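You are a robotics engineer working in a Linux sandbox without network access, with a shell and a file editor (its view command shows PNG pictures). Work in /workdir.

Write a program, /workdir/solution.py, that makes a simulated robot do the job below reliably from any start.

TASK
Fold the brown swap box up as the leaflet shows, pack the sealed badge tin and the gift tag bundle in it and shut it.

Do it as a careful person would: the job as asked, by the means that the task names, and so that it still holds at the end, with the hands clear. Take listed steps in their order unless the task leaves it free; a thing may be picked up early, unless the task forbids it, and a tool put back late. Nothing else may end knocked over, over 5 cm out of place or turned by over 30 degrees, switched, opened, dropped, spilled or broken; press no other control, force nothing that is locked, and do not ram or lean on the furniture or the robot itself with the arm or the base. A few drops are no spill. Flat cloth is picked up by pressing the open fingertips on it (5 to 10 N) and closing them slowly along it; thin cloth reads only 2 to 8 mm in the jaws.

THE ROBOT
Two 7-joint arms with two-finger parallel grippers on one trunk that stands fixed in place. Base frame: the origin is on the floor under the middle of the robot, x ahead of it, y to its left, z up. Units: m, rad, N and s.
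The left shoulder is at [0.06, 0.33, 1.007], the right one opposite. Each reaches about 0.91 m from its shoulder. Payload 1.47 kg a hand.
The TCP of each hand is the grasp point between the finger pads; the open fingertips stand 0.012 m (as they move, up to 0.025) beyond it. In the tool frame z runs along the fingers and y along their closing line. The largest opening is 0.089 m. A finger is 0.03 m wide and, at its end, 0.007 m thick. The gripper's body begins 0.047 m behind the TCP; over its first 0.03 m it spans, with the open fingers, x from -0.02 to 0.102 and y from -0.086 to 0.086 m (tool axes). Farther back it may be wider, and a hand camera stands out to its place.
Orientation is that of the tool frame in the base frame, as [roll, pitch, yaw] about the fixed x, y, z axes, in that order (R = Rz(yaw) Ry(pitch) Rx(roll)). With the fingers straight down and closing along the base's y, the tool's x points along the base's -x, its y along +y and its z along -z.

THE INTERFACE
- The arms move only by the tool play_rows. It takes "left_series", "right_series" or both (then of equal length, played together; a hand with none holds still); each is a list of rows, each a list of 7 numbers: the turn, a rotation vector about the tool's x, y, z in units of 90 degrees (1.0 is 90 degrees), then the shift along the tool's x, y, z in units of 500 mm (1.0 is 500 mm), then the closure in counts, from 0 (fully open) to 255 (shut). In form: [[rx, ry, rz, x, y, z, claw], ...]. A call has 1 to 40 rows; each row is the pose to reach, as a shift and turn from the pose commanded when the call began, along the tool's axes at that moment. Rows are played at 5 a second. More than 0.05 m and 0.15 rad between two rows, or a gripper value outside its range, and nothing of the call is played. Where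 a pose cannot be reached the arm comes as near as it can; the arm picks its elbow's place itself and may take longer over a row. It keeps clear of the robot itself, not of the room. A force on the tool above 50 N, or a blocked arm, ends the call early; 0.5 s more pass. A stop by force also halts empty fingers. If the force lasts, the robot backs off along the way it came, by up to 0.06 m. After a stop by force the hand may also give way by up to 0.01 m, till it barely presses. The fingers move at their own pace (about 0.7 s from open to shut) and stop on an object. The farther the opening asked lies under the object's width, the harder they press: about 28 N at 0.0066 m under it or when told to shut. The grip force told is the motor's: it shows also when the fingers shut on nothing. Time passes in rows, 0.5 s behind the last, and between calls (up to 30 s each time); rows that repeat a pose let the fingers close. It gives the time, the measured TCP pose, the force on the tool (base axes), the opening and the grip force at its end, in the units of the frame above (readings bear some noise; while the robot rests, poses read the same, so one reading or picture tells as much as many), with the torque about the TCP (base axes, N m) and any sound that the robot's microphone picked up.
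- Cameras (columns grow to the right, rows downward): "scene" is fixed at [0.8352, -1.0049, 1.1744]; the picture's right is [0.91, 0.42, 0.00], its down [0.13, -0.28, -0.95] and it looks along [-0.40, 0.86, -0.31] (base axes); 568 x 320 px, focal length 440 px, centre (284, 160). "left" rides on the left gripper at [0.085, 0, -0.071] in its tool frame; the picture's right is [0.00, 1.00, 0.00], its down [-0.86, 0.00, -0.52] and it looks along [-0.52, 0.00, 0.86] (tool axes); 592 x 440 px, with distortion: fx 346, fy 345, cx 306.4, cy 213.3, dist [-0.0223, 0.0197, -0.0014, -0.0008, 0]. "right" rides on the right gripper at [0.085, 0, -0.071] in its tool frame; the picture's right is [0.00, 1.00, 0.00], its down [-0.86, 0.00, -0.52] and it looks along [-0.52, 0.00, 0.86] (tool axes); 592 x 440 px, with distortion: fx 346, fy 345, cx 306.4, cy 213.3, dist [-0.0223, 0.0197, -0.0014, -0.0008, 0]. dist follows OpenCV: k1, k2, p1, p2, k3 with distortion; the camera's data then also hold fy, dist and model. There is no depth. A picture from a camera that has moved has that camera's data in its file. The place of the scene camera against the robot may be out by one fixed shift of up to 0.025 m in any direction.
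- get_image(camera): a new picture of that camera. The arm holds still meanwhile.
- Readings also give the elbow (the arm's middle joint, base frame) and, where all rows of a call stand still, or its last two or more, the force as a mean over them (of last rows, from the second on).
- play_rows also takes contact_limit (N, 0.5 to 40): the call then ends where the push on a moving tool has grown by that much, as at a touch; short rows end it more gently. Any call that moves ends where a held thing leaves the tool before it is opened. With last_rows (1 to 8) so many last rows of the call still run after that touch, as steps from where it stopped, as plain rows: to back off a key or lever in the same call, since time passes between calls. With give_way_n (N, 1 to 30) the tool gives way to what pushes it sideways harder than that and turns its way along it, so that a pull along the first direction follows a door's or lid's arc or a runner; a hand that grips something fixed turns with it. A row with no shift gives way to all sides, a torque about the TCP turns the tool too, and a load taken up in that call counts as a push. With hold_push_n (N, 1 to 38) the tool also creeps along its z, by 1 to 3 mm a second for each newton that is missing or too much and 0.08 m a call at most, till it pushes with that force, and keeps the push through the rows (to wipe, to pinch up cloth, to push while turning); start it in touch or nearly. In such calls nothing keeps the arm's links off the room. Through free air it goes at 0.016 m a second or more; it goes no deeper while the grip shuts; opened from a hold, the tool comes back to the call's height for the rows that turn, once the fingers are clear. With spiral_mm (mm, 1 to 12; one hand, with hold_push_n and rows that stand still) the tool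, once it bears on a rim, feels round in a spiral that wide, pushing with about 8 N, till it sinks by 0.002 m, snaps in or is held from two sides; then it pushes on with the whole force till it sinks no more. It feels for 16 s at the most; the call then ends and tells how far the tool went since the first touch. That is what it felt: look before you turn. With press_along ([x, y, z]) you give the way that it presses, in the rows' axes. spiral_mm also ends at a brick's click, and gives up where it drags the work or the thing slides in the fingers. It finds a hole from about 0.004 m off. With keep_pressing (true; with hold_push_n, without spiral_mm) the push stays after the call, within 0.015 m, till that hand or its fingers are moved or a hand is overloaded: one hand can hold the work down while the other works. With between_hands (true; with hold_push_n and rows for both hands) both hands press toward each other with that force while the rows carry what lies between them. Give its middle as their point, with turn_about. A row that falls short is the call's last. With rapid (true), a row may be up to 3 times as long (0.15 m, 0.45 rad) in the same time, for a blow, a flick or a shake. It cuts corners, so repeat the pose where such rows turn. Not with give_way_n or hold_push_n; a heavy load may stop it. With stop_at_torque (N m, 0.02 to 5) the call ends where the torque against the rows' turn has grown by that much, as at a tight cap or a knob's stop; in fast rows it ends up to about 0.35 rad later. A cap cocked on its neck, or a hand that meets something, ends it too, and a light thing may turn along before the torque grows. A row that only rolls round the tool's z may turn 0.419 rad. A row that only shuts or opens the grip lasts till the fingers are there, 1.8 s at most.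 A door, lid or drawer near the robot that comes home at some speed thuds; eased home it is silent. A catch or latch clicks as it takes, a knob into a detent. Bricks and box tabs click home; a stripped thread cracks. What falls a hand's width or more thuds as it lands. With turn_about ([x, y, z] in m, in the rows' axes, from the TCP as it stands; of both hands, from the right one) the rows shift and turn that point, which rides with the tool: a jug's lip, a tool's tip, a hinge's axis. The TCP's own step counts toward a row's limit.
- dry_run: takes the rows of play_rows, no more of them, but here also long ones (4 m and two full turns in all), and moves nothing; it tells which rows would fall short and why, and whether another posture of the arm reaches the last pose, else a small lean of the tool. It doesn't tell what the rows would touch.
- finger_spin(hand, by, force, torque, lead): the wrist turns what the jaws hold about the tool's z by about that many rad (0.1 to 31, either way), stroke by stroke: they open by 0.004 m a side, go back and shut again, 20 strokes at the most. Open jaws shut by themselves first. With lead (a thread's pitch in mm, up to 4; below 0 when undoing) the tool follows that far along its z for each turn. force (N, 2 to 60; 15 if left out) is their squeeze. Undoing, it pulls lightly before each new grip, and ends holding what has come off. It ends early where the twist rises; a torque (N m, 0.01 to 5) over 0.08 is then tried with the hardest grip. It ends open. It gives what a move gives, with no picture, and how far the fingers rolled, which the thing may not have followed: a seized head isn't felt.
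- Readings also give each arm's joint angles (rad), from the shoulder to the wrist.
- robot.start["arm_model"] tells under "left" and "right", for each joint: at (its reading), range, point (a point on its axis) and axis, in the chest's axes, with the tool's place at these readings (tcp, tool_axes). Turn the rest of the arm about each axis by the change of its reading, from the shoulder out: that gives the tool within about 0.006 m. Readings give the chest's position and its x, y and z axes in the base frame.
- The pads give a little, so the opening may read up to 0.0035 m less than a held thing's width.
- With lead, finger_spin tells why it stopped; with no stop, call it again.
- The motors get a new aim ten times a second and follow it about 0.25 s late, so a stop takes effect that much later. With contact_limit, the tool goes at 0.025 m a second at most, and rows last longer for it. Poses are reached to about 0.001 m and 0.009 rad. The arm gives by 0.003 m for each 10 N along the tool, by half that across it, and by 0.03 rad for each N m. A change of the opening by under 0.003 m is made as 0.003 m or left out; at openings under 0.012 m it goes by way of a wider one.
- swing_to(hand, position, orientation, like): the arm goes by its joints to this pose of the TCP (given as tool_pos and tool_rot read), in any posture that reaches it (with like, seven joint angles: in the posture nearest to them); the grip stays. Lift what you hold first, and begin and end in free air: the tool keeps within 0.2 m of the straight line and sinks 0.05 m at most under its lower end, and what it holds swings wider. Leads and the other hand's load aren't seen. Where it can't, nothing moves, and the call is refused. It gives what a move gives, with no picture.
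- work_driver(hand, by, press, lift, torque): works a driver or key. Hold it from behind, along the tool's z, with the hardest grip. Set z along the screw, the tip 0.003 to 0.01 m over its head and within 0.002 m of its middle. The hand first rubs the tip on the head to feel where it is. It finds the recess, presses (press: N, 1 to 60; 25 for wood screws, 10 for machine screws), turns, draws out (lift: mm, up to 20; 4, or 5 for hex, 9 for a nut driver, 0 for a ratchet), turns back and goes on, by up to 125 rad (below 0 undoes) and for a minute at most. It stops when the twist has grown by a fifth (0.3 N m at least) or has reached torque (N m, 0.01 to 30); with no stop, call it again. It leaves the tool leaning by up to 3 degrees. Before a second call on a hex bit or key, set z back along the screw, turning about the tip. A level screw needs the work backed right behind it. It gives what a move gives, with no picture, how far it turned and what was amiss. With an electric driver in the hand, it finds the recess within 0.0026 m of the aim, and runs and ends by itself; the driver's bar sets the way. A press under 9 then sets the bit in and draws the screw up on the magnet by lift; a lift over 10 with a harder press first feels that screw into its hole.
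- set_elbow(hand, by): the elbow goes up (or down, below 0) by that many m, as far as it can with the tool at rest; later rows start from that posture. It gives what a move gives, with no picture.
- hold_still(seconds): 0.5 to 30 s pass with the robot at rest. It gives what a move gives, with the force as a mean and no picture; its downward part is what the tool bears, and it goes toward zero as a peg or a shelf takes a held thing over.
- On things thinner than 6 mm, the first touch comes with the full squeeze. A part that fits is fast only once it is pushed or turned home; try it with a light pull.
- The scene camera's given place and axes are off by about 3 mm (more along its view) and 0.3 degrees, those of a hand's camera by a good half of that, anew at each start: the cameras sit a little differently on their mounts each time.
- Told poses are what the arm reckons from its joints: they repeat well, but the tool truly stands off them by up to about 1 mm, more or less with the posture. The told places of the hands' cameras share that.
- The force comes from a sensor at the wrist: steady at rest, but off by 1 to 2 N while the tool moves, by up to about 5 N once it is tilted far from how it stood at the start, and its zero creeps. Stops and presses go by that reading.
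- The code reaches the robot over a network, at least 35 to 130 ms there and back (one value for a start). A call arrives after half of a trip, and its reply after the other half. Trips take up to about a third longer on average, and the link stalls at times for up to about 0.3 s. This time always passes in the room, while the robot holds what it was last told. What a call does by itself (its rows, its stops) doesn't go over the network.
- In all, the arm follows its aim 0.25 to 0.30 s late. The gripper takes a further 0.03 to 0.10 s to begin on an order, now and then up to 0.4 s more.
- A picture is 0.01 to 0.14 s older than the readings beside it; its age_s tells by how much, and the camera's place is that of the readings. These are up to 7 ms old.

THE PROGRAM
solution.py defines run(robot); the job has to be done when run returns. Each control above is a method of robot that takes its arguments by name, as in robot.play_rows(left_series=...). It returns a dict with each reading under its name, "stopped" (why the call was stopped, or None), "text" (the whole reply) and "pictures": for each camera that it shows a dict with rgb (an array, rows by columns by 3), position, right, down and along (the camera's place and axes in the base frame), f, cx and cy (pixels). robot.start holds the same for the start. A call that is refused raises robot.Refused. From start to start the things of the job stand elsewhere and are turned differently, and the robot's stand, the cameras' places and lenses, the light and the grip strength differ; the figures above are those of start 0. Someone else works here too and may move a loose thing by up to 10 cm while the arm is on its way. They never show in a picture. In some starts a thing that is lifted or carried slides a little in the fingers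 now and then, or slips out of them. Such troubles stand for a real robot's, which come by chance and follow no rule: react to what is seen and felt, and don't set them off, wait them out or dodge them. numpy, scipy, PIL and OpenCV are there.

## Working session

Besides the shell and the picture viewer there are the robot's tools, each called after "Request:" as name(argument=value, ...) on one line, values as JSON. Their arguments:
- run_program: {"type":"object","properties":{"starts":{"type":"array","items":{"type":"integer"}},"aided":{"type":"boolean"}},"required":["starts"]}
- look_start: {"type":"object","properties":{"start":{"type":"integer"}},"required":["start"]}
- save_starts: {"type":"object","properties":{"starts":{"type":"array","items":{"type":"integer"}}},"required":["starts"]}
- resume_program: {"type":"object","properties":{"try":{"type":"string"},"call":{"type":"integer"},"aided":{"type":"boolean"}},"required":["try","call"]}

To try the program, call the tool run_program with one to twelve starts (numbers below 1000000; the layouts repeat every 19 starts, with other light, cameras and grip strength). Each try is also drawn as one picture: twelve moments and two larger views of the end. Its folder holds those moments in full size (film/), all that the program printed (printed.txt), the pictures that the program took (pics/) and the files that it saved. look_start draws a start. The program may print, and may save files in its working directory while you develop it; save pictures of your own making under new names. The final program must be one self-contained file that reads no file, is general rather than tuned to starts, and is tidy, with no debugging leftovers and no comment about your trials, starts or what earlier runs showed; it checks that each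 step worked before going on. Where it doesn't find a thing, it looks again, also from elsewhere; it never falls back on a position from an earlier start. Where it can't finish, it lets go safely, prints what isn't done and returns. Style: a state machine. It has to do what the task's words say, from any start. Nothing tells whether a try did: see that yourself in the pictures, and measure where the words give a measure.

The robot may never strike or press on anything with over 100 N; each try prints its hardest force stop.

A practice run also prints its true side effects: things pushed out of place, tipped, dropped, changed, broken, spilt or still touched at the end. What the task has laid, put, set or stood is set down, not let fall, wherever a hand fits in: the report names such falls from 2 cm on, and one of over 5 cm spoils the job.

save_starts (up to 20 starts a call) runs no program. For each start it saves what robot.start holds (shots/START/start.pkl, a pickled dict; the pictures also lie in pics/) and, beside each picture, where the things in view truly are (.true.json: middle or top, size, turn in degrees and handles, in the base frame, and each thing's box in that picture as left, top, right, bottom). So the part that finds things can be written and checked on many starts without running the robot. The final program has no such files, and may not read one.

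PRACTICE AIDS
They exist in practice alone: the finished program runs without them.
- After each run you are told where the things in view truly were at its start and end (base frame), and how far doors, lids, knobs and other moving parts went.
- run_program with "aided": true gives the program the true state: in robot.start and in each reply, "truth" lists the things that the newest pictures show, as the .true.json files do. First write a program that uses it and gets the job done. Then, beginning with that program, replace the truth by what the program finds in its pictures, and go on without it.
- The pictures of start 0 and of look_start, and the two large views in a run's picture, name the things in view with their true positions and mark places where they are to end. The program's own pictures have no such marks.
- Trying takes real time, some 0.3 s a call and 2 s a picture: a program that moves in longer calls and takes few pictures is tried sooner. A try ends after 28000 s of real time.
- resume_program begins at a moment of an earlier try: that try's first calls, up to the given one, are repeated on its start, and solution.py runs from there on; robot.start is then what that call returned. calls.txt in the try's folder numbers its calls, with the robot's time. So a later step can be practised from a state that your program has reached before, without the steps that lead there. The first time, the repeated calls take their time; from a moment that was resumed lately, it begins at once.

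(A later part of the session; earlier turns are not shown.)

Request:
run_program(starts=[10,16,8,6], aided=true)

```text
start 10: the program ran to its end; ended at 1115 s after 534 calls; force stops 0; side effects: none; picture: runs/061_start10/film.png
truly, at the start (base frame, m): brown swap box middle [0.553, 0.015, 0.736], turned -22.0 degrees; sealed badge tin middle [0.817, 0.031, 0.743], turned -119.0 degrees; brown swap box inside top [0.554, 0.016, 0.738], turned -22.0 degrees; gift tag bundle middle [0.451, 0.208, 0.743], turned -78.0 degrees; brown swap box left lid wing middle [0.544, 0.228, 0.736], turned to 0.0 degrees (shut 90.0, open 0.0); brown swap box left back ear middle [0.499, 0.142, 0.736], turned to 0.0 degrees (shut 90.0, open 0.0); brown swap box inner wall middle [0.498, -0.122, 0.736], turned to 0.0 degrees (shut 90.0, open 0.0); brown swap box wall top middle [0.507, -0.099, 0.736], turned to 0.0 degrees (shut 90.0, open 0.0); brown swap box front wall middle [0.517, -0.076, 0.736], turned to -0.0 degrees (shut 90.0, open 0.0); brown swap box lid middle [0.625, 0.192, 0.736], turned to 0.0 degrees (shut 90.0, open 0.0); brown swap box lid flap middle [0.658, 0.274, 0.736], turned to 0.0 degrees (shut 90.0, open 0.0); brown swap box left front ear middle [0.425, -0.042, 0.736], turned to -0.0 degrees (shut 90.0, open 0.0); brown swap box back wall middle [0.59, 0.106, 0.736], turned to -0.0 degrees (shut 90.0, open 0.0); brown swap box right front ear middle [0.607, -0.115, 0.736], turned to -0.0 degrees (shut 90.0, open 0.0); brown swap box left side middle [0.462, 0.051, 0.736], turned to 0.0 degrees (shut 90.0, open 0.0); tape measure case middle [0.319, 0.007, 0.771], turned -30.0 degrees
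truly, at the end (base frame, m): brown swap box middle [0.513, 0.194, 0.737], turned -1.0 degrees; sealed badge tin middle [0.817, 0.031, 0.743], turned -119.0 degrees; brown swap box inside top [0.513, 0.195, 0.738], turned -1.0 degrees; gift tag bundle middle [0.362, 0.102, 0.743], turned -180.0 degrees; brown swap box left lid wing middle [0.429, 0.39, 0.737], turned to 0.1 degrees (shut 90.0, open 0.0); brown swap box lid flap middle [0.52, 0.473, 0.737], turned to 0.8 degrees (shut 90.0, open 0.0); brown swap box lid middle [0.518, 0.385, 0.737], turned to -0.1 degrees (shut 90.0, open 0.0); brown swap box left back ear middle [0.455, 0.274, 0.764], turned to 77.4 degrees (shut 90.0, open 0.0)
truly, parts that move: brown swap box left lid wing turns from 90 (shut) to 0 (open) degrees: 0 at the start, 0 to 0.1 on the way, 0.1 at the end; brown swap box left back ear turns from 90 (shut) to 0 (open) degrees: 0 at the start, -15.3 to 112.8 on the way, 77.4 at the end; brown swap box inner wall turns from 90 (shut) to 0 (open) degrees: 0 at the start, 0 to 141.1 on the way, 83.3 at the end; brown swap box wall top turns from 90 (shut) to 0 (open) degrees: 0 at the start, 0 to 19.5 on the way, 8.8 at the end; brown swap box front wall turns from 90 (shut) to 0 (open) degrees: -0 at the start, -0.8 to 55.6 on the way, 11.9 at the end; brown swap box lid turns from 90 (shut) to 0 (open) degrees: 0 at the start, -0.3 to 4.6 on the way, -0.1 at the end; brown swap box lid flap turns from 90 (shut) to 0 (open) degrees: 0 at the start, 0 to 0.9 on the way, 0.8 at the end; brown swap box left front ear turns from 90 (shut) to 0 (open) degrees: -0 at the start, -15.3 to 88.1 on the way, 65.9 at the end
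 t=894 tin err(5,-3) tilt 0
[438]    agreement 0.89
[440]     l down [-1, 1, 5] S+=87 BE-=88 BE+=88
[441]     press 10 dz -4.3 Fz 8 S-=92 S+=92 FW=-1
[443]   see r58 m=0.72 err(-1.6,-0.1,-0.1) FE- 90/71 FW 13/-1 WT 86/8 IW 95/83
[454]   see r59 m=0.89 err(-1.7,1.2,-0.2) FE- 90/71 FW 11/-1 WT 24/9 IW 57/83
[459]     r roll [1, -1, 1] FE+=82 BE+=91 off(-3,-1,-1)
[460]     r pinch [0, 0, 0] FE+=87 off(-3,-1,-1)
[462]     l over [0, 0, 0] S-=72 S+=72 FE+=84 BE-=77 BE+=76 FW=12
[464]     press 20 dz -3.7 Fz 18 S-=88 FE-=62 off(0,-1,-2)
[465]     pinch 2.9 FE+=90 FW=6
Trying to roll the inner wall in: the fingers shut to 2.9 mm, so they missed the card
[465] == recover 
[478]   see l60+r61 m=0.87 err(-1.4,-0.1,-0.3) FE- 90/66 FW 20/12 WT 86/9 IW 95/83
[478] == roll the inner wall in  t=986 tin err(5,-3) tilt 0
[481]    agreement 0.72
[483]     l down [0, 1, 4] S+=88 FE-=66 FE+=72 BE-=86 BE+=87
[484]     press 10 dz -1.9 Fz 9 S-=92 S+=92 FW=-0
[486]   see r63 m=0.68 err(-2.1,0.4,-0.3) FE- 90/65 FW 13/-0 WT 86/9 IW 95/83
[491]     r raise [0, 0, 0] off(-2,0,-0)
[492]     r bend [0, 0, 1] off(-2,0,-0)
[493]     r leave [0, 0, 0] off(-2,0,-0)
[497]   see r64 m=0.87 err(-2.1,0.7,-0.3) FE- 90/65 FW 15/-1 WT 24/9 IW 55/83
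[502]     r roll [0, -2, 5] FE-=71 BE-=95 BE+=101 WT=12 IW=114 off(-4,-7,-2)
[503]     r pinch [0, 2, 2] FE+=78 WT=9 IW=83 off(-4,-8,-2)
[505]     l over [0, 0, 0] S-=72 S+=72 BE-=77 BE+=76 FW=12 off(-4,-5,-2)
[506]     l down [1, 0, 4] off(-4,-5,-2)
[507]     press 20 dz -4.4 Fz 19 S-=89 FE-=63 FW=7 off(-3,-6,-2)
[508]     pinch 3.2 S-=92 S+=69 FE+=88 FW=0 off(-3,-3,2)
Trying to roll the inner wall in: the fingers shut to 3.2 mm, so they missed the card
[508] == recover off(-3,-3,2)
[521]   see l65+r66 m=0.86 err(-1.5,-0.1,-0.2) FE- 90/67 FW 20/12 WT 86/9 IW 95/83
[521] == roll the inner wall in  t=1080 tin err(4,-3) tilt 0
[524]    agreement 0.91
[526]     l down [-1, 1, 5] S-=89 S+=87 FE-=66 FE+=72 BE-=87 BE+=87 FW=8
[527]     press 10 dz -3.6 Fz 7 S-=92 S+=92 FW=-0
[529]   see r68 m=0.59 err(-1.8,0.1,-0.2) FE- 90/66 FW 20/-0 WT 86/9 IW 95/83
Trying to roll the inner wall in: the box does not look as it should
[529] == recover 
[531] == finish S-=72 S+=71 BE-=77 BE+=76 FW=12
Not done: roll the inner wall in; press the tabs home; raise the back wall; fold the left wing; fold the right wing; fold the flap; pack the tags; pack the tin; shut the lid.
[534] final S-=72 S+=71 FE-=66 FE+=71 BE-=77 BE+=76 FW=12 WT=9 IW=83 BW=0 LID=-0 W-=0 W+=1 FL=1 t=1115

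start 16: the program ran to its end; ended at 719 s after 389 calls; force stops 0; side effects: none; picture: runs/061_start16/film.png
truly, at the start (base frame, m): brown swap box middle [0.438, -0.284, 0.737], turned -169.0 degrees; sealed badge tin middle [0.686, -0.62, 0.743], turned 162.0 degrees; brown swap box inside top [0.438, -0.285, 0.738], turned -169.0 degrees; gift tag bundle middle [0.619, -0.182, 0.743], turned -92.0 degrees; brown swap box inner wall middle [0.41, -0.138, 0.737], turned to 0.0 degrees (shut 90.0, open 0.0); brown swap box wall top middle [0.415, -0.163, 0.737], turned to -0.0 degrees (shut 90.0, open 0.0); brown swap box left front ear middle [0.515, -0.167, 0.737], turned to -0.0 degrees (shut 90.0, open 0.0); brown swap box front wall middle [0.419, -0.187, 0.737], turned to -0.2 degrees (shut 90.0, open 0.0); brown swap box right lid wing middle [0.388, -0.491, 0.737], turned to 0.0 degrees (shut 90.0, open 0.0); brown swap box right back ear middle [0.36, -0.398, 0.737], turned to 0.0 degrees (shut 90.0, open 0.0); brown swap box lid middle [0.474, -0.471, 0.737], turned to 0.0 degrees (shut 90.0, open 0.0); brown swap box lid flap middle [0.49, -0.558, 0.737], turned to 0.1 degrees (shut 90.0, open 0.0); brown swap box right front ear middle [0.323, -0.203, 0.737], turned to -0.0 degrees (shut 90.0, open 0.0); felt pen middle [0.544, -0.716, 0.86], turned -91.0 degrees; tape measure case middle [0.28, -0.221, 0.771], turned -75.0 degrees; brown swap box back wall middle [0.456, -0.38, 0.737], turned to 0.0 degrees (shut 90.0, open 0.0)
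truly, at the end (base frame, m): brown swap box middle [0.472, -0.304, 0.737], turned -144.0 degrees; sealed badge tin middle [0.686, -0.62, 0.743], turned 162.0 degrees; brown swap box inside top [0.473, -0.305, 0.738], turned -144.0 degrees; gift tag bundle middle [0.685, -0.301, 0.743], turned 30.0 degrees; felt pen middle [0.544, -0.716, 0.86], turned -91.0 degrees; brown swap box right back ear middle [0.451, -0.44, 0.737], turned to 0.1 degrees (shut 90.0, open 0.0); felt pen middle [0.534, -0.768, 0.86], turned -90.0 degrees; brown swap box right side middle [0.393, -0.362, 0.737], turned to 0.0 degrees (shut 90.0, open 0.0); brown swap box right lid wing middle [0.516, -0.512, 0.737], turned to 0.0 degrees (shut 90.0, open 0.0); felt pen middle [0.596, -0.726, 0.86], turned -90.0 degrees; black caddy cup middle [0.565, -0.747, 0.827], turned -90.0 degrees; brown swap box right front ear middle [0.334, -0.281, 0.737], turned to 0.2 degrees (shut 90.0, open 0.0); felt pen middle [0.586, -0.778, 0.86], turned -91.0 degrees; tape measure case middle [0.28, -0.221, 0.771], turned -75.0 degrees; brown swap box back wall middle [0.53, -0.383, 0.737], turned to 0.0 degrees (shut 90.0, open 0.0)
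truly, parts that move: brown swap box inner wall turns from 90 (shut) to 0 (open) degrees: 0 at the start, 0 to 0 on the way, 0 at the end; brown swap box wall top turns from 90 (shut) to 0 (open) degrees: -0 at the start, -0 to -0 on the way, -0 at the end; brown swap box left front ear turns from 90 (shut) to 0 (open) degrees: -0 at the start, -8.3 to -0 on the way, -0.4 at the end; brown swap box front wall turns from 90 (shut) to 0 (open) degrees: -0.2 at the start, -0.2 to 0.2 on the way, 0.1 at the end; brown swap box right lid wing turns from 90 (shut) to 0 (open) degrees: 0 at the start, 0 to 0 on the way, 0 at the end; brown swap box right back ear turns from 90 (shut) to 0 (open) degrees: 0 at the start, 0 to 0.1 on the way, 0.1 at the end; brown swap box lid turns from 90 (shut) to 0 (open) degrees: 0 at the start, 0 to 0.1 on the way, -0 at the end; brown swap box lid flap turns from 90 (shut) to 0 (open) degrees: 0.1 at the start, 0.1 to 0.1 on the way, 0.1 at the end
3) -> (0.495,-0.290,194)
[111]     pinch 2.9 
[121]   see r19+l20 m=0.95 err(0.0,-0.8,0.0)
[121]   slide (0.494,-0.290,194) -> (0.480,-0.320,215)
[129]     pinch 2.9 
[139]   see r22+l23 m=0.99 err(-0.1,-0.0,-0.1)
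[139] == fold the right side up  t=277
[148]   see r25 m=0.99 err(-0.2,0.8,-0.2)
[161]     edge 21 off(2,-0,-0)
[165]   see r26 m=1.00 err(0.3,0.7,0.2) S+ 8/0
Trying to fold the right side up: the side's edge did not rise
[165] == recover 
[174]   see l27+r28 m=0.98 err(-0.3,-0.3,-0.4) S+ 3/0
[174] == fold the right side up  t=338
[183]   see r30 m=1.00 err(-0.1,0.4,-0.3)
[196]     edge 22 off(2,-1,-1)
[200]   see r31 m=1.00 err(0.3,0.6,-0.1) S+ 7/0
Trying to fold the right side up: the side's edge did not rise
[200] == recover 
[209]   see l32+r33 m=0.96 err(-0.4,-0.0,-0.1) S+ 4/0
[209] == fold the right side up  t=400
[218]   see r35 m=1.00 err(-0.4,0.8,-0.1)
[231]     edge 21 
[235]   see r36 m=1.00 err(0.0,0.7,0.2) S+ 6/0
Trying to fold the right side up: the side's edge did not rise
[235] == recover 
[244]   see l37+r38 m=0.97 err(-0.6,-0.4,-0.3) S+ 3/0
[244]   slide (0.465,-0.295,216) -> (0.495,-0.290,194)
[251]     pinch 2.9 
[261]   see r40+l41 m=0.93 err(0.2,-1.4,-0.0)
[261]   slide (0.494,-0.290,194) -> (0.480,-0.320,215)
[269]     pinch 2.9 
[279]   see r43+l44 m=0.97 err(-0.3,0.2,-0.1)
[279] == fold the right side up  t=531
[287]   see r46 m=1.00 err(-0.3,0.4,-0.1)
[300]     edge 21 off(3,-0,-0)
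[304]   see r47 m=1.00 err(0.5,0.8,0.3) S+ 11/0
[321]   see l48+r49 m=0.99 err(-0.2,-0.6,0.1) S+ 3/0
The try to fold the right side up did not hold.
[321] == fold the right side up  t=603
[330]   see r51 m=1.00 err(-0.3,0.6,0.0)
[343]     edge 21 
[347]   see r52 m=0.99 err(-0.2,0.6,-0.2) S+ 5/0
Trying to fold the right side up: the side's edge did not rise
[347] == recover 
[356]   see l53+r54 m=0.97 err(-0.4,-0.0,-0.3) S+ 3/0
[356] == fold the right side up  t=662
[365]   see r56 m=0.99 err(-0.2,1.1,-0.3)
[378]     edge 21 
[382]   see r57 m=0.99 err(-0.2,0.7,0.1) S+ 10/-0
Trying to fold the right side up: the side's edge did not rise
[382] == recover 
[383] == finish off(-0,12,-0)
Not done: fold the right side up; fold the front ears in; fold the back ears in; raise the front wall; roll the inner wall in; press the tabs home; raise the back wall; fold the left wing; fold the right wing; fold the flap; pack the tags; pack the tin; shut the lid.
[387] final S-=71 S+=0 FE-=-0 FE+=0 BE-=-0 BE+=0 FW=0 WT=-0 IW=0 BW=0 LID=-0 W-=0 W+=0 FL=0 t=719

start 8: the program ran to its end; ended at 1038 s after 543 calls; force stops 0; side effects: none; picture: runs/061_start8/film.png
truly, at the start (base frame, m): brown swap box middle [0.525, 0.1, 0.736], turned -39.0 degrees; sealed badge tin middle [0.788, -0.113, 0.743], turned 87.0 degrees; brown swap box inside top [0.526, 0.102, 0.738], turned -39.0 degrees; gift tag bundle middle [0.622, 0.253, 0.746], turned -51.0 degrees; brown swap box left back ear middle [0.51, 0.238, 0.737], turned to 0.0 degrees (shut 90.0, open 0.0); brown swap box left lid wing middle [0.578, 0.307, 0.736], turned to 0.0 degrees (shut 90.0, open 0.0); brown swap box left side middle [0.449, 0.162, 0.736], turned to 0.0 degrees (shut 90.0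, open 0.0); brown swap box back wall middle [0.587, 0.177, 0.736], turned to -0.0 degrees (shut 90.0, open 0.0); brown swap box lid middle [0.645, 0.249, 0.736], turned to 0.0 degrees (shut 90.0, open 0.0); brown swap box left front ear middle [0.386, 0.084, 0.736], turned to 0.0 degrees (shut 90.0, open 0.0); brown swap box lid flap middle [0.701, 0.318, 0.736], turned to 0.0 degrees (shut 90.0, open 0.0); brown swap box front wall middle [0.463, 0.024, 0.736], turned to -0.0 degrees (shut 90.0, open 0.0); brown swap box right lid wing middle [0.716, 0.196, 0.736], turned to 0.0 degrees (shut 90.0, open 0.0); brown swap box right back ear middle [0.662, 0.115, 0.736], turned to 0.0 degrees (shut 90.0, open 0.0); tape measure case middle [0.319, 0.007, 0.771], turned -30.0 degrees; brown swap box wall top middle [0.447, 0.005, 0.736], turned to 0.0 degrees (shut 90.0, open 0.0)
truly, at the end (base frame, m): brown swap box middle [0.549, 0.079, 0.736], turned 16.0 degrees; sealed badge tin middle [0.788, -0.113, 0.743], turned 87.0 degrees; brown swap box inside top [0.549, 0.08, 0.738], turned 16.0 degrees; gift tag bundle middle [0.511, -0.198, 0.743], turned 180.0 degrees; brown swap box lid flap middle [0.497, 0.259, 0.884], turned to 0.0 degrees (shut 90.0, open 0.0)
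truly, parts that move: brown swap box left back ear turns from 90 (shut) to 0 (open) degrees: 0 at the start, -14.2 to 92.4 on the way, 77.8 at the end; brown swap box left lid wing turns from 90 (shut) to 0 (open) degrees: 0 at the start, 0 to 6.7 on the way, 1.4 at the end; brown swap box left side turns from 90 (shut) to 0 (open) degrees: 0 at the start, 0 to 142 on the way, 88.8 at the end; brown swap box back wall turns from 90 (shut) to 0 (open) degrees: -0 at the start, -1.3 to 15.2 on the way, 3.6 at the end; brown swap box lid turns from 90 (shut) to 0 (open) degrees: 0 at the start, -0.4 to 114.4 on the way, 61.4 at the end; brown swap box left front ear turns from 90 (shut) to 0 (open) degrees: 0 at the start, -14.2 to 90.8 on the way, 89.5 at the end; brown swap box lid flap turns from 90 (shut) to 0 (open) degrees: 0 at the start, 0 to 0 on the way, 0 at the end; brown swap box front wall turns from 90 (shut) to 0 (open) degrees: -0 at the start, -0.1 to 90.7 on the way, 89.5 at the end
.3 Fz 26 FE-=91 WT=87 IW=92 off(-3,-1,-0)
[346]   see r44+l45 m=1.00 err(-1.3,0.0,0.3)
[346]   slide (0.561,0.104,-2) -> (0.555,0.070,14)
[353]     pinch 2.7 
[363]   see l47+r48 m=0.97 err(-0.7,0.5,0.2)
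[363] == raise the back wall  t=715 tin err(3,-3) tilt 0
[370]     pinch 9.7 
[372]   see l50 m=0.94 err(-1.1,1.8,0.2)
[379]     l swing [0, 0, 1] BW=15 LID=110 W-=3 off(-1,2,0)
[380]     l leave [0, -1, 1] IW=95 BW=3 LID=50 off(-1,2,0)
[392]   see r51+l52 m=0.94 err(-0.5,0.3,0.4) BW 5/3 LID 47/49
The try to raise the back wall did not hold.
[392] == raise the back wall  t=762
[399]     r grip [0, 0, 0] WT=84
[400]     pinch 9.7 off(-0,-2,0)
[402]   see l54 m=0.86 err(-0.1,1.3,0.5)
[409]     l swing [0, 0, 1] BW=12 LID=113
[410]     l leave [0, -1, 1] BW=4 LID=55
[422]   see r55+l56 m=0.94 err(-0.6,0.0,-0.2) BW 4/3 LID 53/54
The try to raise the back wall did not hold.
[422] == raise the back wall  t=817 tin err(-5,-1) tilt 0
[429]     r grip [0, 0, 0] IW=98
[430]     pinch 9.7 
[432]   see l58 m=0.90 err(-0.2,1.5,0.2)
[439]     l swing [0, 0, 1] BW=12 LID=114
[440]     l leave [1, -1, 1] BW=4 LID=59
[452]   see r59+l60 m=0.90 err(-0.1,0.8,0.2) BW 4/4 LID 58/59
The try to raise the back wall did not hold.
[452] == raise the back wall  t=872 tin err(-5,-1) tilt 0
[459]     r grip [0, 0, 0] WT=80
[460]     pinch 9.7 
[462]   see l62 m=0.88 err(-0.7,1.3,-0.0)
[469]     l swing [0, 0, 1] BW=11 LID=113 off(-0,2,-0)
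[470]     l leave [0, -1, 1] BW=4 LID=60
[482]   see r63+l64 m=0.91 err(-0.4,0.7,-0.3) BW 4/3 LID 59/59
The try to raise the back wall did not hold.
[482] == raise the back wall  t=926 tin err(-5,-1) tilt 0
[490]     pinch 9.7 IW=101 off(0,-2,-0)
[492]   see l66 m=0.89 err(-0.4,1.2,0.1) IW 94/101
[499]     l swing [0, 0, 1] BW=11 LID=114
[500]     l leave [0, -1, 0] BW=4 LID=61
[512]   see r67+l68 m=0.91 err(-0.8,0.5,-0.1) WT 86/79 BW 4/4 LID 60/61
The try to raise the back wall did not hold.
[512] == raise the back wall  t=980
[520]     pinch 9.7 
[522]   see l70 m=0.89 err(-0.4,1.3,0.1) WT 86/78 IW 94/102
[529]     l swing [0, 0, 0] BW=11 LID=114
[530]     l leave [0, -1, 1] BW=4 LID=62
[542]   see r71+l72 m=0.91 err(-0.1,0.8,0.4) WT 86/78 BW 4/4 LID 61/61
The try to raise the back wall did not hold.
[542] == finish 
Not done: raise the back wall; fold the left wing; fold the right wing; fold the flap; pack the tags; pack the tin; shut the lid.
[543] final S-=89 S+=89 FE-=90 FE+=90 BE-=78 BE+=75 FW=90 WT=78 IW=101 BW=4 LID=61 W-=1 W+=0 FL=0 t=1038

start 6: the program ran to its end; ended at 758 s after 431 calls; force stops 0; side effects: none; picture: runs/061_start6/film.png
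truly, at the start (base frame, m): brown swap box middle [0.553, -0.165, 0.737], turned -148.0 degrees; sealed badge tin middle [0.821, -0.133, 0.743], turned -95.0 degrees; brown swap box inside top [0.554, -0.166, 0.738], turned -148.0 degrees; gift tag bundle middle [0.563, 0.134, 0.743], turned 98.0 degrees; brown swap box inner wall middle [0.475, -0.039, 0.737], turned to 0.0 degrees (shut 90.0, open 0.0); brown swap box wall top middle [0.488, -0.06, 0.737], turned to -0.0 degrees (shut 90.0, open 0.0); tape measure case middle [0.354, -0.099, 0.771], turned -30.0 degrees; brown swap box left front ear middle [0.584, -0.028, 0.737], turned to -0.0 degrees (shut 90.0, open 0.0); brown swap box front wall middle [0.501, -0.081, 0.737], turned to -0.2 degrees (shut 90.0, open 0.0); brown swap box right side middle [0.47, -0.216, 0.737], turned to -0.0 degrees (shut 90.0, open 0.0); brown swap box right front ear middle [0.417, -0.131, 0.737], turned to -0.0 degrees (shut 90.0, open 0.0); brown swap box right back ear middle [0.521, -0.299, 0.737], turned to 0.0 degrees (shut 90.0, open 0.0); brown swap box left side middle [0.637, -0.113, 0.737], turned to -0.0 degrees (shut 90.0, open 0.0); brown swap box back wall middle [0.605, -0.248, 0.737], turned to 0.0 degrees (shut 90.0, open 0.0); brown swap box right lid wing middle [0.58, -0.376, 0.737], turned to 0.0 degrees (shut 90.0, open 0.0); box leaflet middle [0.809, 0.23, 0.859], turned -38.0 degrees
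truly, at the end (base frame, m): brown swap box middle [0.513, -0.134, 0.737], turned -172.0 degrees; sealed badge tin middle [0.821, -0.133, 0.743], turned -95.0 degrees; brown swap box inside top [0.514, -0.136, 0.738], turned -172.0 degrees; gift tag bundle middle [0.563, 0.134, 0.743], turned 98.0 degrees; brown swap box right lid wing middle [0.455, -0.339, 0.737], turned to 0.0 degrees (shut 90.0, open 0.0)
truly, parts that move: brown swap box inner wall turns from 90 (shut) to 0 (open) degrees: 0 at the start, 0 to 48.9 on the way, 21.2 at the end; brown swap box wall top turns from 90 (shut) to 0 (open) degrees: -0 at the start, -0.2 to 15 on the way, 1.2 at the end; brown swap box left front ear turns from 90 (shut) to 0 (open) degrees: -0 at the start, -6 to 73.4 on the way, 73 at the end; brown swap box front wall turns from 90 (shut) to 0 (open) degrees: -0.2 at the start, -0.2 to 0.8 on the way, 0.7 at the end; brown swap box right side turns from 90 (shut) to 0 (open) degrees: -0 at the start, -0 to 142 on the way, 65.3 at the end; brown swap box right front ear turns from 90 (shut) to 0 (open) degrees: -0 at the start, -14.3 to 73.7 on the way, 73.3 at the end; brown swap box right back ear turns from 90 (shut) to 0 (open) degrees: 0 at the start, -14.3 to 76.9 on the way, 76.5 at the end; brown swap box left side turns from 90 (shut) to 0 (open) degrees: -0 at the start, -0 to 137.9 on the way, 70.5 at the end
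 raise the front wall  t=407
[219]   see l31 m=0.98 err(0.8,-0.2,0.0)
[237]     edge 55 IW=20 off(3,-3,-1)
[241]   see l32 m=0.95 err(0.8,0.3,-0.3) IW 10/20
Trying to raise the front wall: the inner wall's edge did not rise
[241] == recover 
[251]   see l33+r34 m=0.92 err(1.2,0.5,-0.2) FW 5/0 IW 4/20
[251] == raise the front wall  t=469
[259]   see l36 m=0.92 err(1.4,0.4,-0.2) IW 4/20
[263]     l touch [0, 0, 0] off(2,1,-0)
[271]     edge 15 off(3,-0,-0)
[275]   see l37 m=0.91 err(1.3,0.2,-0.1) IW 9/21
Trying to raise the front wall: the inner wall's edge did not rise
[275] == recover 
[284]   see l38+r39 m=0.94 err(1.0,0.7,0.1) FW 5/1 IW 11/21
[284] == raise the front wall  t=522
[292]   see l41 m=0.96 err(1.3,0.7,0.1) IW 13/21
[296]     l touch [0, 0, 0] off(2,1,-0)
[304]     edge 12 off(3,-0,-0)
[308]   see l42 m=0.92 err(1.1,0.4,-0.3) IW 8/21
Trying to raise the front wall: the inner wall's edge did not rise
[308] == recover 
[317]   see l43+r44 m=0.92 err(1.0,0.5,-0.2) BE+ 84/77 FW 5/1 IW 6/21
[317]   slide (0.567,-0.184,180) -> (0.510,-0.125,187)
[323]     r grip [0, -1, 2] S-=88 off(-0,2,-0)
[324]     pinch 2.7 
[334]   see r46+l47 m=0.91 err(1.0,0.6,-0.0) BE+ 85/77 IW 6/21
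[334] == raise the front wall  t=603
[340]     r down [1, 1, 1] S-=71
[343]   see l49 m=0.93 err(0.7,0.4,0.2) BE+ 84/77 IW 6/21
[355]     edge 14 off(2,-1,-1)
[359]   see l50 m=0.93 err(0.8,0.2,-0.5) BE+ 84/77 IW 9/21
Trying to raise the front wall: the inner wall's edge did not rise
[359] == recover 
[368]   see l51+r52 m=0.92 err(1.0,0.1,-0.2) BE+ 84/77 FW 2/1 IW 11/21
[368] == raise the front wall  t=660
[376]   see l54 m=0.96 err(1.0,0.1,-0.3) BE+ 84/77 IW 11/21
[388]     edge 14 off(3,-1,-0)
[392]   see l55 m=0.92 err(1.1,0.4,-0.1) BE+ 84/77 IW 3/21
Trying to raise the front wall: the inner wall's edge did not rise
[392] == recover 
[401]   see l56+r57 m=0.91 err(0.6,0.6,0.0) FW 5/1 IW 4/21
[401] == raise the front wall  t=712
[409]   see l59 m=0.93 err(1.1,0.5,0.0) BE+ 84/76 IW 4/21
[421]     edge 13 off(3,-0,0)
[425]   see l60 m=0.94 err(1.0,0.7,0.3) BE+ 84/76 IW 3/21
Trying to raise the front wall: the inner wall's edge did not rise
[425] == recover 
[426] == finish off(-2,-2,0)
Not done: raise the front wall; roll the inner wall in; press the tabs home; raise the back wall; fold the left wing; fold the right wing; fold the flap; pack the tags; pack the tin; shut the lid.
[430] final S-=70 S+=65 FE-=73 FE+=73 BE-=74 BE+=76 FW=1 WT=1 IW=21 BW=0 LID=-0 W-=0 W+=0 FL=0 t=758
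```

```bash
cd /workdir/runs; head -n 75 061_start10/printed.txt | cut -c1-150
```

```text
[14] survey m=0.95 (0.553,0.015,338) [-0.6  0.4]
[14]   transfer tags left tilt 0 cost 5.8 [0.45  0.209] 101 -> [0.36 0.1 ] 0
[30]     done
[37]   see l9+r10 m=0.98 err(-0.6,0.2,0.2)
[37]   drag (0.553,0.015,338) -> (0.555,-0.035,-14)
[59]   see l11+r12 m=0.96 err(-1.4,-0.5,0.4)
[59] == fold the left side up  t=135
[67]   see l14 m=0.99 err(-1.9,-1.0,-0.2)
[71]     l touch [0, 0, 0] off(-2,-1,-0)
[86]     edge 58 S-=25 off(-11,-2,2)
[90]   see l15 m=0.99 err(-1.9,-1.3,0.1) S- 25/25
[95]     l sweep [-6, 1, 11] S-=142 FE-=-15 BE-=-15 off(-2,-1,0)
[96]     l return [0, 0, 0] S-=72 FE-=-4 BE-=-4 off(-2,-1,0)
[107]   see l16+r17 m=0.94 err(-1.3,-1.2,0.3) S- 73/72
[107] == fold the right side up  t=219 tin err(-5,0) tilt 0
[116]   see r19 m=0.95 err(-1.2,-0.2,0.3)
[133]     edge 48 S+=22 off(1,1,2)
[137]   see r20 m=0.97 err(-1.0,-0.7,0.4) S+ 24/22
[142]     r sweep [4, -2, 10] S+=139 FE+=-8 BE+=-8
[143]     r return [0, 0, 0] S+=71 FE+=-1 BE+=-1
[154]   see l21+r22 m=0.94 err(-1.4,-0.7,0.4) S+ 72/71
[154] == fold the front ears in  t=308 tin err(-5,0) tilt 0
[163]   see r24 m=0.94 err(-1.1,-1.0,0.3)
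[168]     r sweep [0, 0, 0] S-=67 FE-=72
[174]     r sweep [0, 0, 0] S+=67 FE+=72
[186]   see l25+r26 m=0.97 err(-0.9,-0.8,0.3) FE- 80/72 FE+ 72/72
[186] == fold the back ears in  t=377 tin err(-5,5) tilt 0
[194]   see l28 m=0.99 err(-1.8,-1.2,0.1) FE- 80/72
[199]     l sweep [0, 0, 0] BE-=77 off(-2,-2,0)
[200]     l leave [0, 0, 0] off(-2,-2,0)
[205]     l sweep [0, 0, 0] BE+=76 off(-2,-2,0)
[206]     l leave [0, 0, 0] off(-2,-2,0)
[217]   see l29+r30 m=0.99 err(-1.3,-0.9,0.3) FE- 80/72 BE- 80/77 BE+ 76/76
[217] == raise the front wall  t=442 tin err(-4,4) tilt 0
[226]   see r32 m=1.00 err(-1.0,-0.3,0.2) FE- 80/72
[245]     edge 61 WT=3 IW=23 off(-3,-3,1)
[249]   see r33 m=0.99 err(-1.3,-0.5,0.4) FE- 80/72 IW 22/23
[254]     r grip [1, 3, 0] FW=9 WT=12 IW=42
[255]     pinch 2.9 
[256]     r swing [3, 4, -7] FW=56 WT=3 IW=20 off(-2,2,1)
[257]     r leave [0, 0, 0] FW=41 off(-2,2,1)
[268]   see l34+r35 m=0.98 err(-0.8,-0.8,0.3) FE- 79/72 FW 39/40 IW 23/19
[268] == roll the inner wall in  t=534
[273]     l down [-1, 1, 4] S-=90 S+=86 FE-=85 FE+=80 BE-=87 BE+=88 FW=34
[274]     press 10 dz -3.1 Fz 7 S-=92 S+=92 FE-=88 FE+=88
[276]   see r37 m=0.96 err(-0.9,-0.1,0.2) FE- 79/88 FE+ 72/88
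[281]     r raise [0, -1, 2] S-=72 S+=71 FE-=72 FE+=71 BE-=77 BE+=76 IW=26 off(-1,-59,0)
[282]     r bend [1, -1, 1] FW=18 IW=23 off(2,-95,0)
[283]     r leave [0, 0, 0] FW=28 off(2,-95,0)
[287]   see r38 m=0.78 err(0.7,-0.8,0.8) S- 92/72 FE- 79/72 BE- 90/77 BE+ 90/76 FW 20/28 WT 24/4 IW 13/22
[292]    !! stopped in row 26 (right hand): the held thing left the tool; the commanded pose is now the measured one
[293]     r roll [-1, -8, 24] FE+=69 FW=44 WT=9 IW=32 off(11,-31,-12)
[294]     r pinch [7, -4, 7] FE-=64 FW=18 WT=19 IW=48 BW=5 LID=5 off(-3,-54,1)
[296]     l over [0, 0, 0] FW=20 BW=1 LID=2 off(4,-56,-0)
[297]     l down [-3, 0, 6] FW=16 IW=52 off(5,-56,-0)
[298]     press 20 dz -3.3 Fz 20 FW=12 WT=9 IW=59 off(3,-61,-1)
[299]     pinch 8.8 WT=6 IW=69 off(2,-60,-0)
[312]   see l39+r40 m=0.87 err(-2.4,-0.0,0.2) FE- 79/64 FW 42/26 IW 18/25
The try to roll the inner wall in did not hold.
[312]   slide (0.579,0.104,-7) -> (0.510,0.190,0)
[319]     l grip [-1, -1, 3] S-=87 IW=25
[320]     pinch 2.9 
[330]   see l42+r43 m=0.92 err(-1.3,-0.6,-0.0) FE- 79/66 FW 34/25 IW 15/25
[330] == roll the inner wall in  t=665 tin err(5,-4) tilt 0
[333]    agreement 0.91
[335]     l down [-1, 1, 6] S+=86 FE+=65 BE-=87 BE+=86 FW=9
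[336]     press 10 dz -3.6 Fz 7 S-=92 S+=92 FW=-0
[338]   see r45 m=0.80 err(-2.3,2.4,-0.4) FE- 79/64 FW 17/-0 IW 14/25
[343]     r raise [0, 1, 0] off(-2,2,-0)
[344]     r bend [0, 0, 0] off(-2,2,-0)
[345]     r leave [0, 1, 0] off(-2,2,-0)
[349]   see r46 m=0.97 err(-1.5,0.6,-0.1) FE- 79/64 FW 3/-0 WT 24/5 IW 3/25
[354]     r roll [-1, -6, 10] FE+=71 BE-=98 BE+=102 IW=56 off(-3,-10,-2)
[355]     r pinch [1, 4, 20] BE-=101 BE+=107 off(-4,-13,-3)
[357]     l over [0, 0, 0] S-=72 BE-=77 BE+=76 FW=4 off(-4,-13,-3)
```

```bash
cd /workdir/runs; head -n 22 061_start16/printed.txt | cut -c1-150; echo; head -n 82 061_start8/printed.txt | cut -c1-150
```

```text
[14] survey m=0.99 (0.437,-0.283,191) [ 0.6 -0.7]
[14]   transfer tags right tilt 0 cost 5.4 [ 0.619 -0.182] 268 -> [ 0.685 -0.3  ] 30
[28]     done
[35]   see r9+l10 m=0.96 err(0.3,-1.3,-0.1)
[35]   drag (0.437,-0.282,191) -> (0.450,-0.290,180)
[56]   see l11+r12 m=0.95 err(0.2,-1.0,0.2)
[56] == fold the left side up  t=119 tin err(-4,-2) tilt 0
[66]   see r14 m=0.99 err(-0.1,0.3,0.2)
[83]     edge 50 S-=23
[87]   see r15 m=0.98 err(0.0,0.1,0.3) S- 40/23
[92]     r sweep [-4, 0, 10] S-=139 FE-=-8 BE-=-8
[93]     r return [0, -1, 0] S-=71 FE-=-0 BE-=-0
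[104]   see l16+r17 m=0.96 err(0.1,-0.8,-0.3) S- 73/71
[104]   slide (0.446,-0.292,183) -> (0.495,-0.290,194)
[111]     pinch 2.9 
[121]   see r19+l20 m=0.95 err(0.0,-0.8,0.0)
[121]   slide (0.494,-0.290,194) -> (0.480,-0.320,215)
[129]     pinch 2.9 
[139]   see r22+l23 m=0.99 err(-0.1,-0.0,-0.1)
[139] == fold the right side up  t=277
[148]   see r25 m=0.99 err(-0.2,0.8,-0.2)
[161]     edge 21 off(2,-0,-0)

[14] survey m=0.98 (0.524,0.101,321) [-0.8 -0.2]
[14]   transfer tags left tilt 0 cost 5.6 [0.622 0.254] 128 -> [ 0.51 -0.2 ] 0
[30]     done
[37]   see l9+r10 m=0.98 err(-0.9,-0.7,0.2)
[37]   drag (0.524,0.100,321) -> (0.555,0.100,0)
[59]   see l11+r12 m=0.98 err(-0.8,-0.2,-0.1)
[59]   drag (0.542,0.100,-12) -> (0.555,0.100,0)
[81]   see l13+r14 m=0.98 err(-1.1,-0.3,-0.0)
[81] == fold the left side up  t=186
[90]   see r16 m=0.99 err(-0.7,-1.0,0.3)
[108]     edge 52 S-=23 off(-11,-2,-2)
[112]   see r17 m=1.00 err(-1.4,-0.6,-0.1) S- 24/23
[117]     r sweep [-5, -4, 11] S-=142 FE-=-14 BE-=-14
[118]     r return [0, 0, 0] S-=72 FE-=-3 BE-=-3
[129]   see l18+r19 m=0.97 err(-1.5,-0.3,-0.0) S- 70/72
[129] == fold the right side up  t=272
[137]   see l21 m=0.99 err(-1.8,0.4,-0.2)
[154]     edge 49 S+=23
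[158]   see l22 m=0.98 err(-1.2,0.4,0.1) S+ 22/23
[163]     l sweep [3, 1, 10] S+=139 FE+=-7 BE+=-7
[164]     l return [0, 0, 0] S+=71 FE+=-1 BE+=-1
[175]   see l23+r24 m=0.96 err(-1.1,0.1,0.1) S+ 71/71
[175] == fold the front ears in  t=354
[184]   see r26 m=0.99 err(-1.2,-0.5,0.1)
[189]     r sweep [0, 0, 0] S-=66 FE-=74
[195]     r sweep [0, 0, 0] S+=67 FE+=72 off(-2,-0,0)
[196]     r leave [0, 0, 0] off(-2,-0,0)
[207]   see l27+r28 m=0.98 err(-1.1,-0.1,-0.1) FE- 80/74 FE+ 71/71
[207] == fold the back ears in  t=422 tin err(-8,-3) tilt 0
[215]   see l30 m=0.98 err(-1.3,0.3,-0.1)
[220]     l sweep [0, 0, 0] BE-=78 off(-2,0,0)
[221]     l leave [0, 0, 0] off(-2,0,0)
[226]     l sweep [0, 0, 0] BE+=75 off(-2,0,-0)
[227]     l leave [0, 0, 0] off(-2,0,-0)
[238]   see l31+r32 m=0.99 err(-1.4,-0.0,-0.0) BE- 81/78 BE+ 74/75
[238] == raise the front wall  t=481 tin err(-8,-3) tilt 0
[247]   see r34 m=0.98 err(-1.4,-0.3,-0.2)
[251]     r touch [0, 0, 0] off(-2,-0,0)
[266]     edge 63 WT=3 IW=25 off(-4,-3,0)
[270]   see r35 m=0.98 err(-1.9,-0.5,0.1) IW 27/25
[275]     r grip [2, 3, 0] FW=7 WT=10 IW=45 off(-2,-0,0)
[276]     pinch 3.1 off(-2,-0,0)
[277]     r swing [1, 2, -4] FW=52 WT=4 IW=25 off(-3,1,0)
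[278]     r leave [0, 0, 0] FW=40 off(-3,1,0)
[289]   see l36+r37 m=0.95 err(-1.0,0.3,0.1) FE- 82/74 FW 40/40 IW 26/25
[289] == roll the inner wall in  t=568 tin err(-5,-2) tilt 0
[294]     l down [-1, 0, 5] S-=89 S+=86 FE-=84 FE+=79 BE-=90 BE+=88 FW=35
[295]     press 10 dz -2.7 Fz 7 S-=92 S+=91 FE-=88 FE+=87
[297]   see r39 m=0.96 err(-1.4,-1.1,-0.0) FE+ 70/88
[302]     r raise [1, -2, 0] FE+=90 FW=89
[303]     r bend [-2, -4, 13] BE-=92 WT=55 IW=39 off(-3,-3,-1)
[304]     r leave [0, 0, 0] FW=51 WT=26 IW=26 off(-3,-3,-1)
[308]   see r40 m=0.98 err(-1.8,-0.7,-0.2) FE- 82/90 FE+ 70/90 FW 53/50 IW 25/26
[313]     r roll [-1, 0, 4] FW=89 WT=64 IW=59
[314]     r pinch [-2, 0, 7] IW=111
[316]     l over [0, -1, 0] S-=88 BE-=78 BE+=75
[318]    * heard: click, click
[318]     press 20 dz 0.3 Fz 20 WT=81 IW=99 off(-2,-0,-0)
[319]     pinch 9.7 off(-2,-0,-0)
[332]   see l41+r42 m=0.81 err(-1.3,0.2,0.3) FW 90/89 IW 94/98
[332] == press the tabs home  t=656 tin err(-5,-2) tilt 0
[338]     press 26 dz -1.3 Fz 26 FE-=91 WT=87 IW=92 off(-3,-1,-0)
[346]   see r44+l45 m=1.00 err(-1.3,0.0,0.3)
[346]   slide (0.561,0.104,-2) -> (0.555,0.070,14)
[353]     pinch 2.7 
[363]   see l47+r48 m=0.97 err(-0.7,0.5,0.2)
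[363] == raise the back wall  t=715 tin err(3,-3) tilt 0
[370]     pinch 9.7 
[372]   see l50 m=0.94 err(-1.1,1.8,0.2)
[379]     l swing [0, 0, 1] BW=15 LID=110 W-=3 off(-1,2,0)
[380]     l leave [0, -1, 1] IW=95 BW=3 LID=50 off(-1,2,0)
[392]   see r51+l52 m=0.94 err(-0.5,0.3,0.4) BW 5/3 LID 47/49
The try to raise the back wall did not hold.
[392] == raise the back wall  t=762
[399]     r grip [0, 0, 0] WT=84
[400]     pinch 9.7 off(-0,-2,0)
[402]   see l54 m=0.86 err(-0.1,1.3,0.5)
[409]     l swing [0, 0, 1] BW=12 LID=113
[410]     l leave [0, -1, 1] BW=4 LID=55
[422]   see r55+l56 m=0.94 err(-0.6,0.0,-0.2) BW 4/3 LID 53/54
The try to raise the back wall did not hold.
[422] == raise the back wall  t=817 tin err(-5,-1) tilt 0
```

```bash
cd /workdir; sed -n '268,284p' runs/061_start10/calls.txt | cut -c1-260
```

```text
268 534.2 s get_image
269 539.5 s swing_to
270 543.0 s swing_to
271 543.1 s get_image
272 544.5 s play_rows
273 547.6 s play_rows
274 549.8 s play_rows
275 553.6 s swing_to
276 553.6 s get_image
277 557.4 s swing_to
278 558.9 s play_rows
279 559.9 s play_rows
280 560.9 s play_rows
281 565.0 s play_rows
282 569.8 s play_rows
283 571.9 s play_rows
284 573.4 s play_rows
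```

```bash
cd /workdir; sed -n '148,163p' runs/061_start16/calls.txt | cut -c1-330; ls runs/061_start16 runs/061_start16/film | head -60 | tr '\n' ' '
```

```text
148 295.9 s get_image
149 299.7 s swing_to
150 300.9 s play_rows
151 302.4 s play_rows
152 304.3 s play_rows
153 305.5 s play_rows
154 306.4 s play_rows
155 307.8 s play_rows
156 309.8 s play_rows
157 311.0 s play_rows
158 312.2 s play_rows
159 313.5 s play_rows
160 314.7 s play_rows
161 315.6 s play_rows
162 317.1 s play_rows
163 320.9 s swing_to
runs/061_start16: calls.txt film film.png job_104.pkl job_114.pkl job_121.pkl job_132.pkl job_139.pkl job_14.pkl job_166.pkl job_174.pkl job_201.pkl job_209.pkl job_236.pkl job_244.pkl job_254.pkl job_261.pkl job_272.pkl job_279.pkl job_28.pkl job_311.pkl job_321.pkl job_348.pkl job_35.pkl job_356.pkl job_46.pkl job_56.pkl job_94.pkl measures.jsonl pics printed.txt room.pkl solution.py  runs/061_start16/film: 00_0s.png 01_32s.png 02_78s.png 03_106s.png 04_134s.png 05_168s.png 06_241s.png 07_301s.png 08_373s.png 09_462s.png 10_637s.png 11_719s.png 
```

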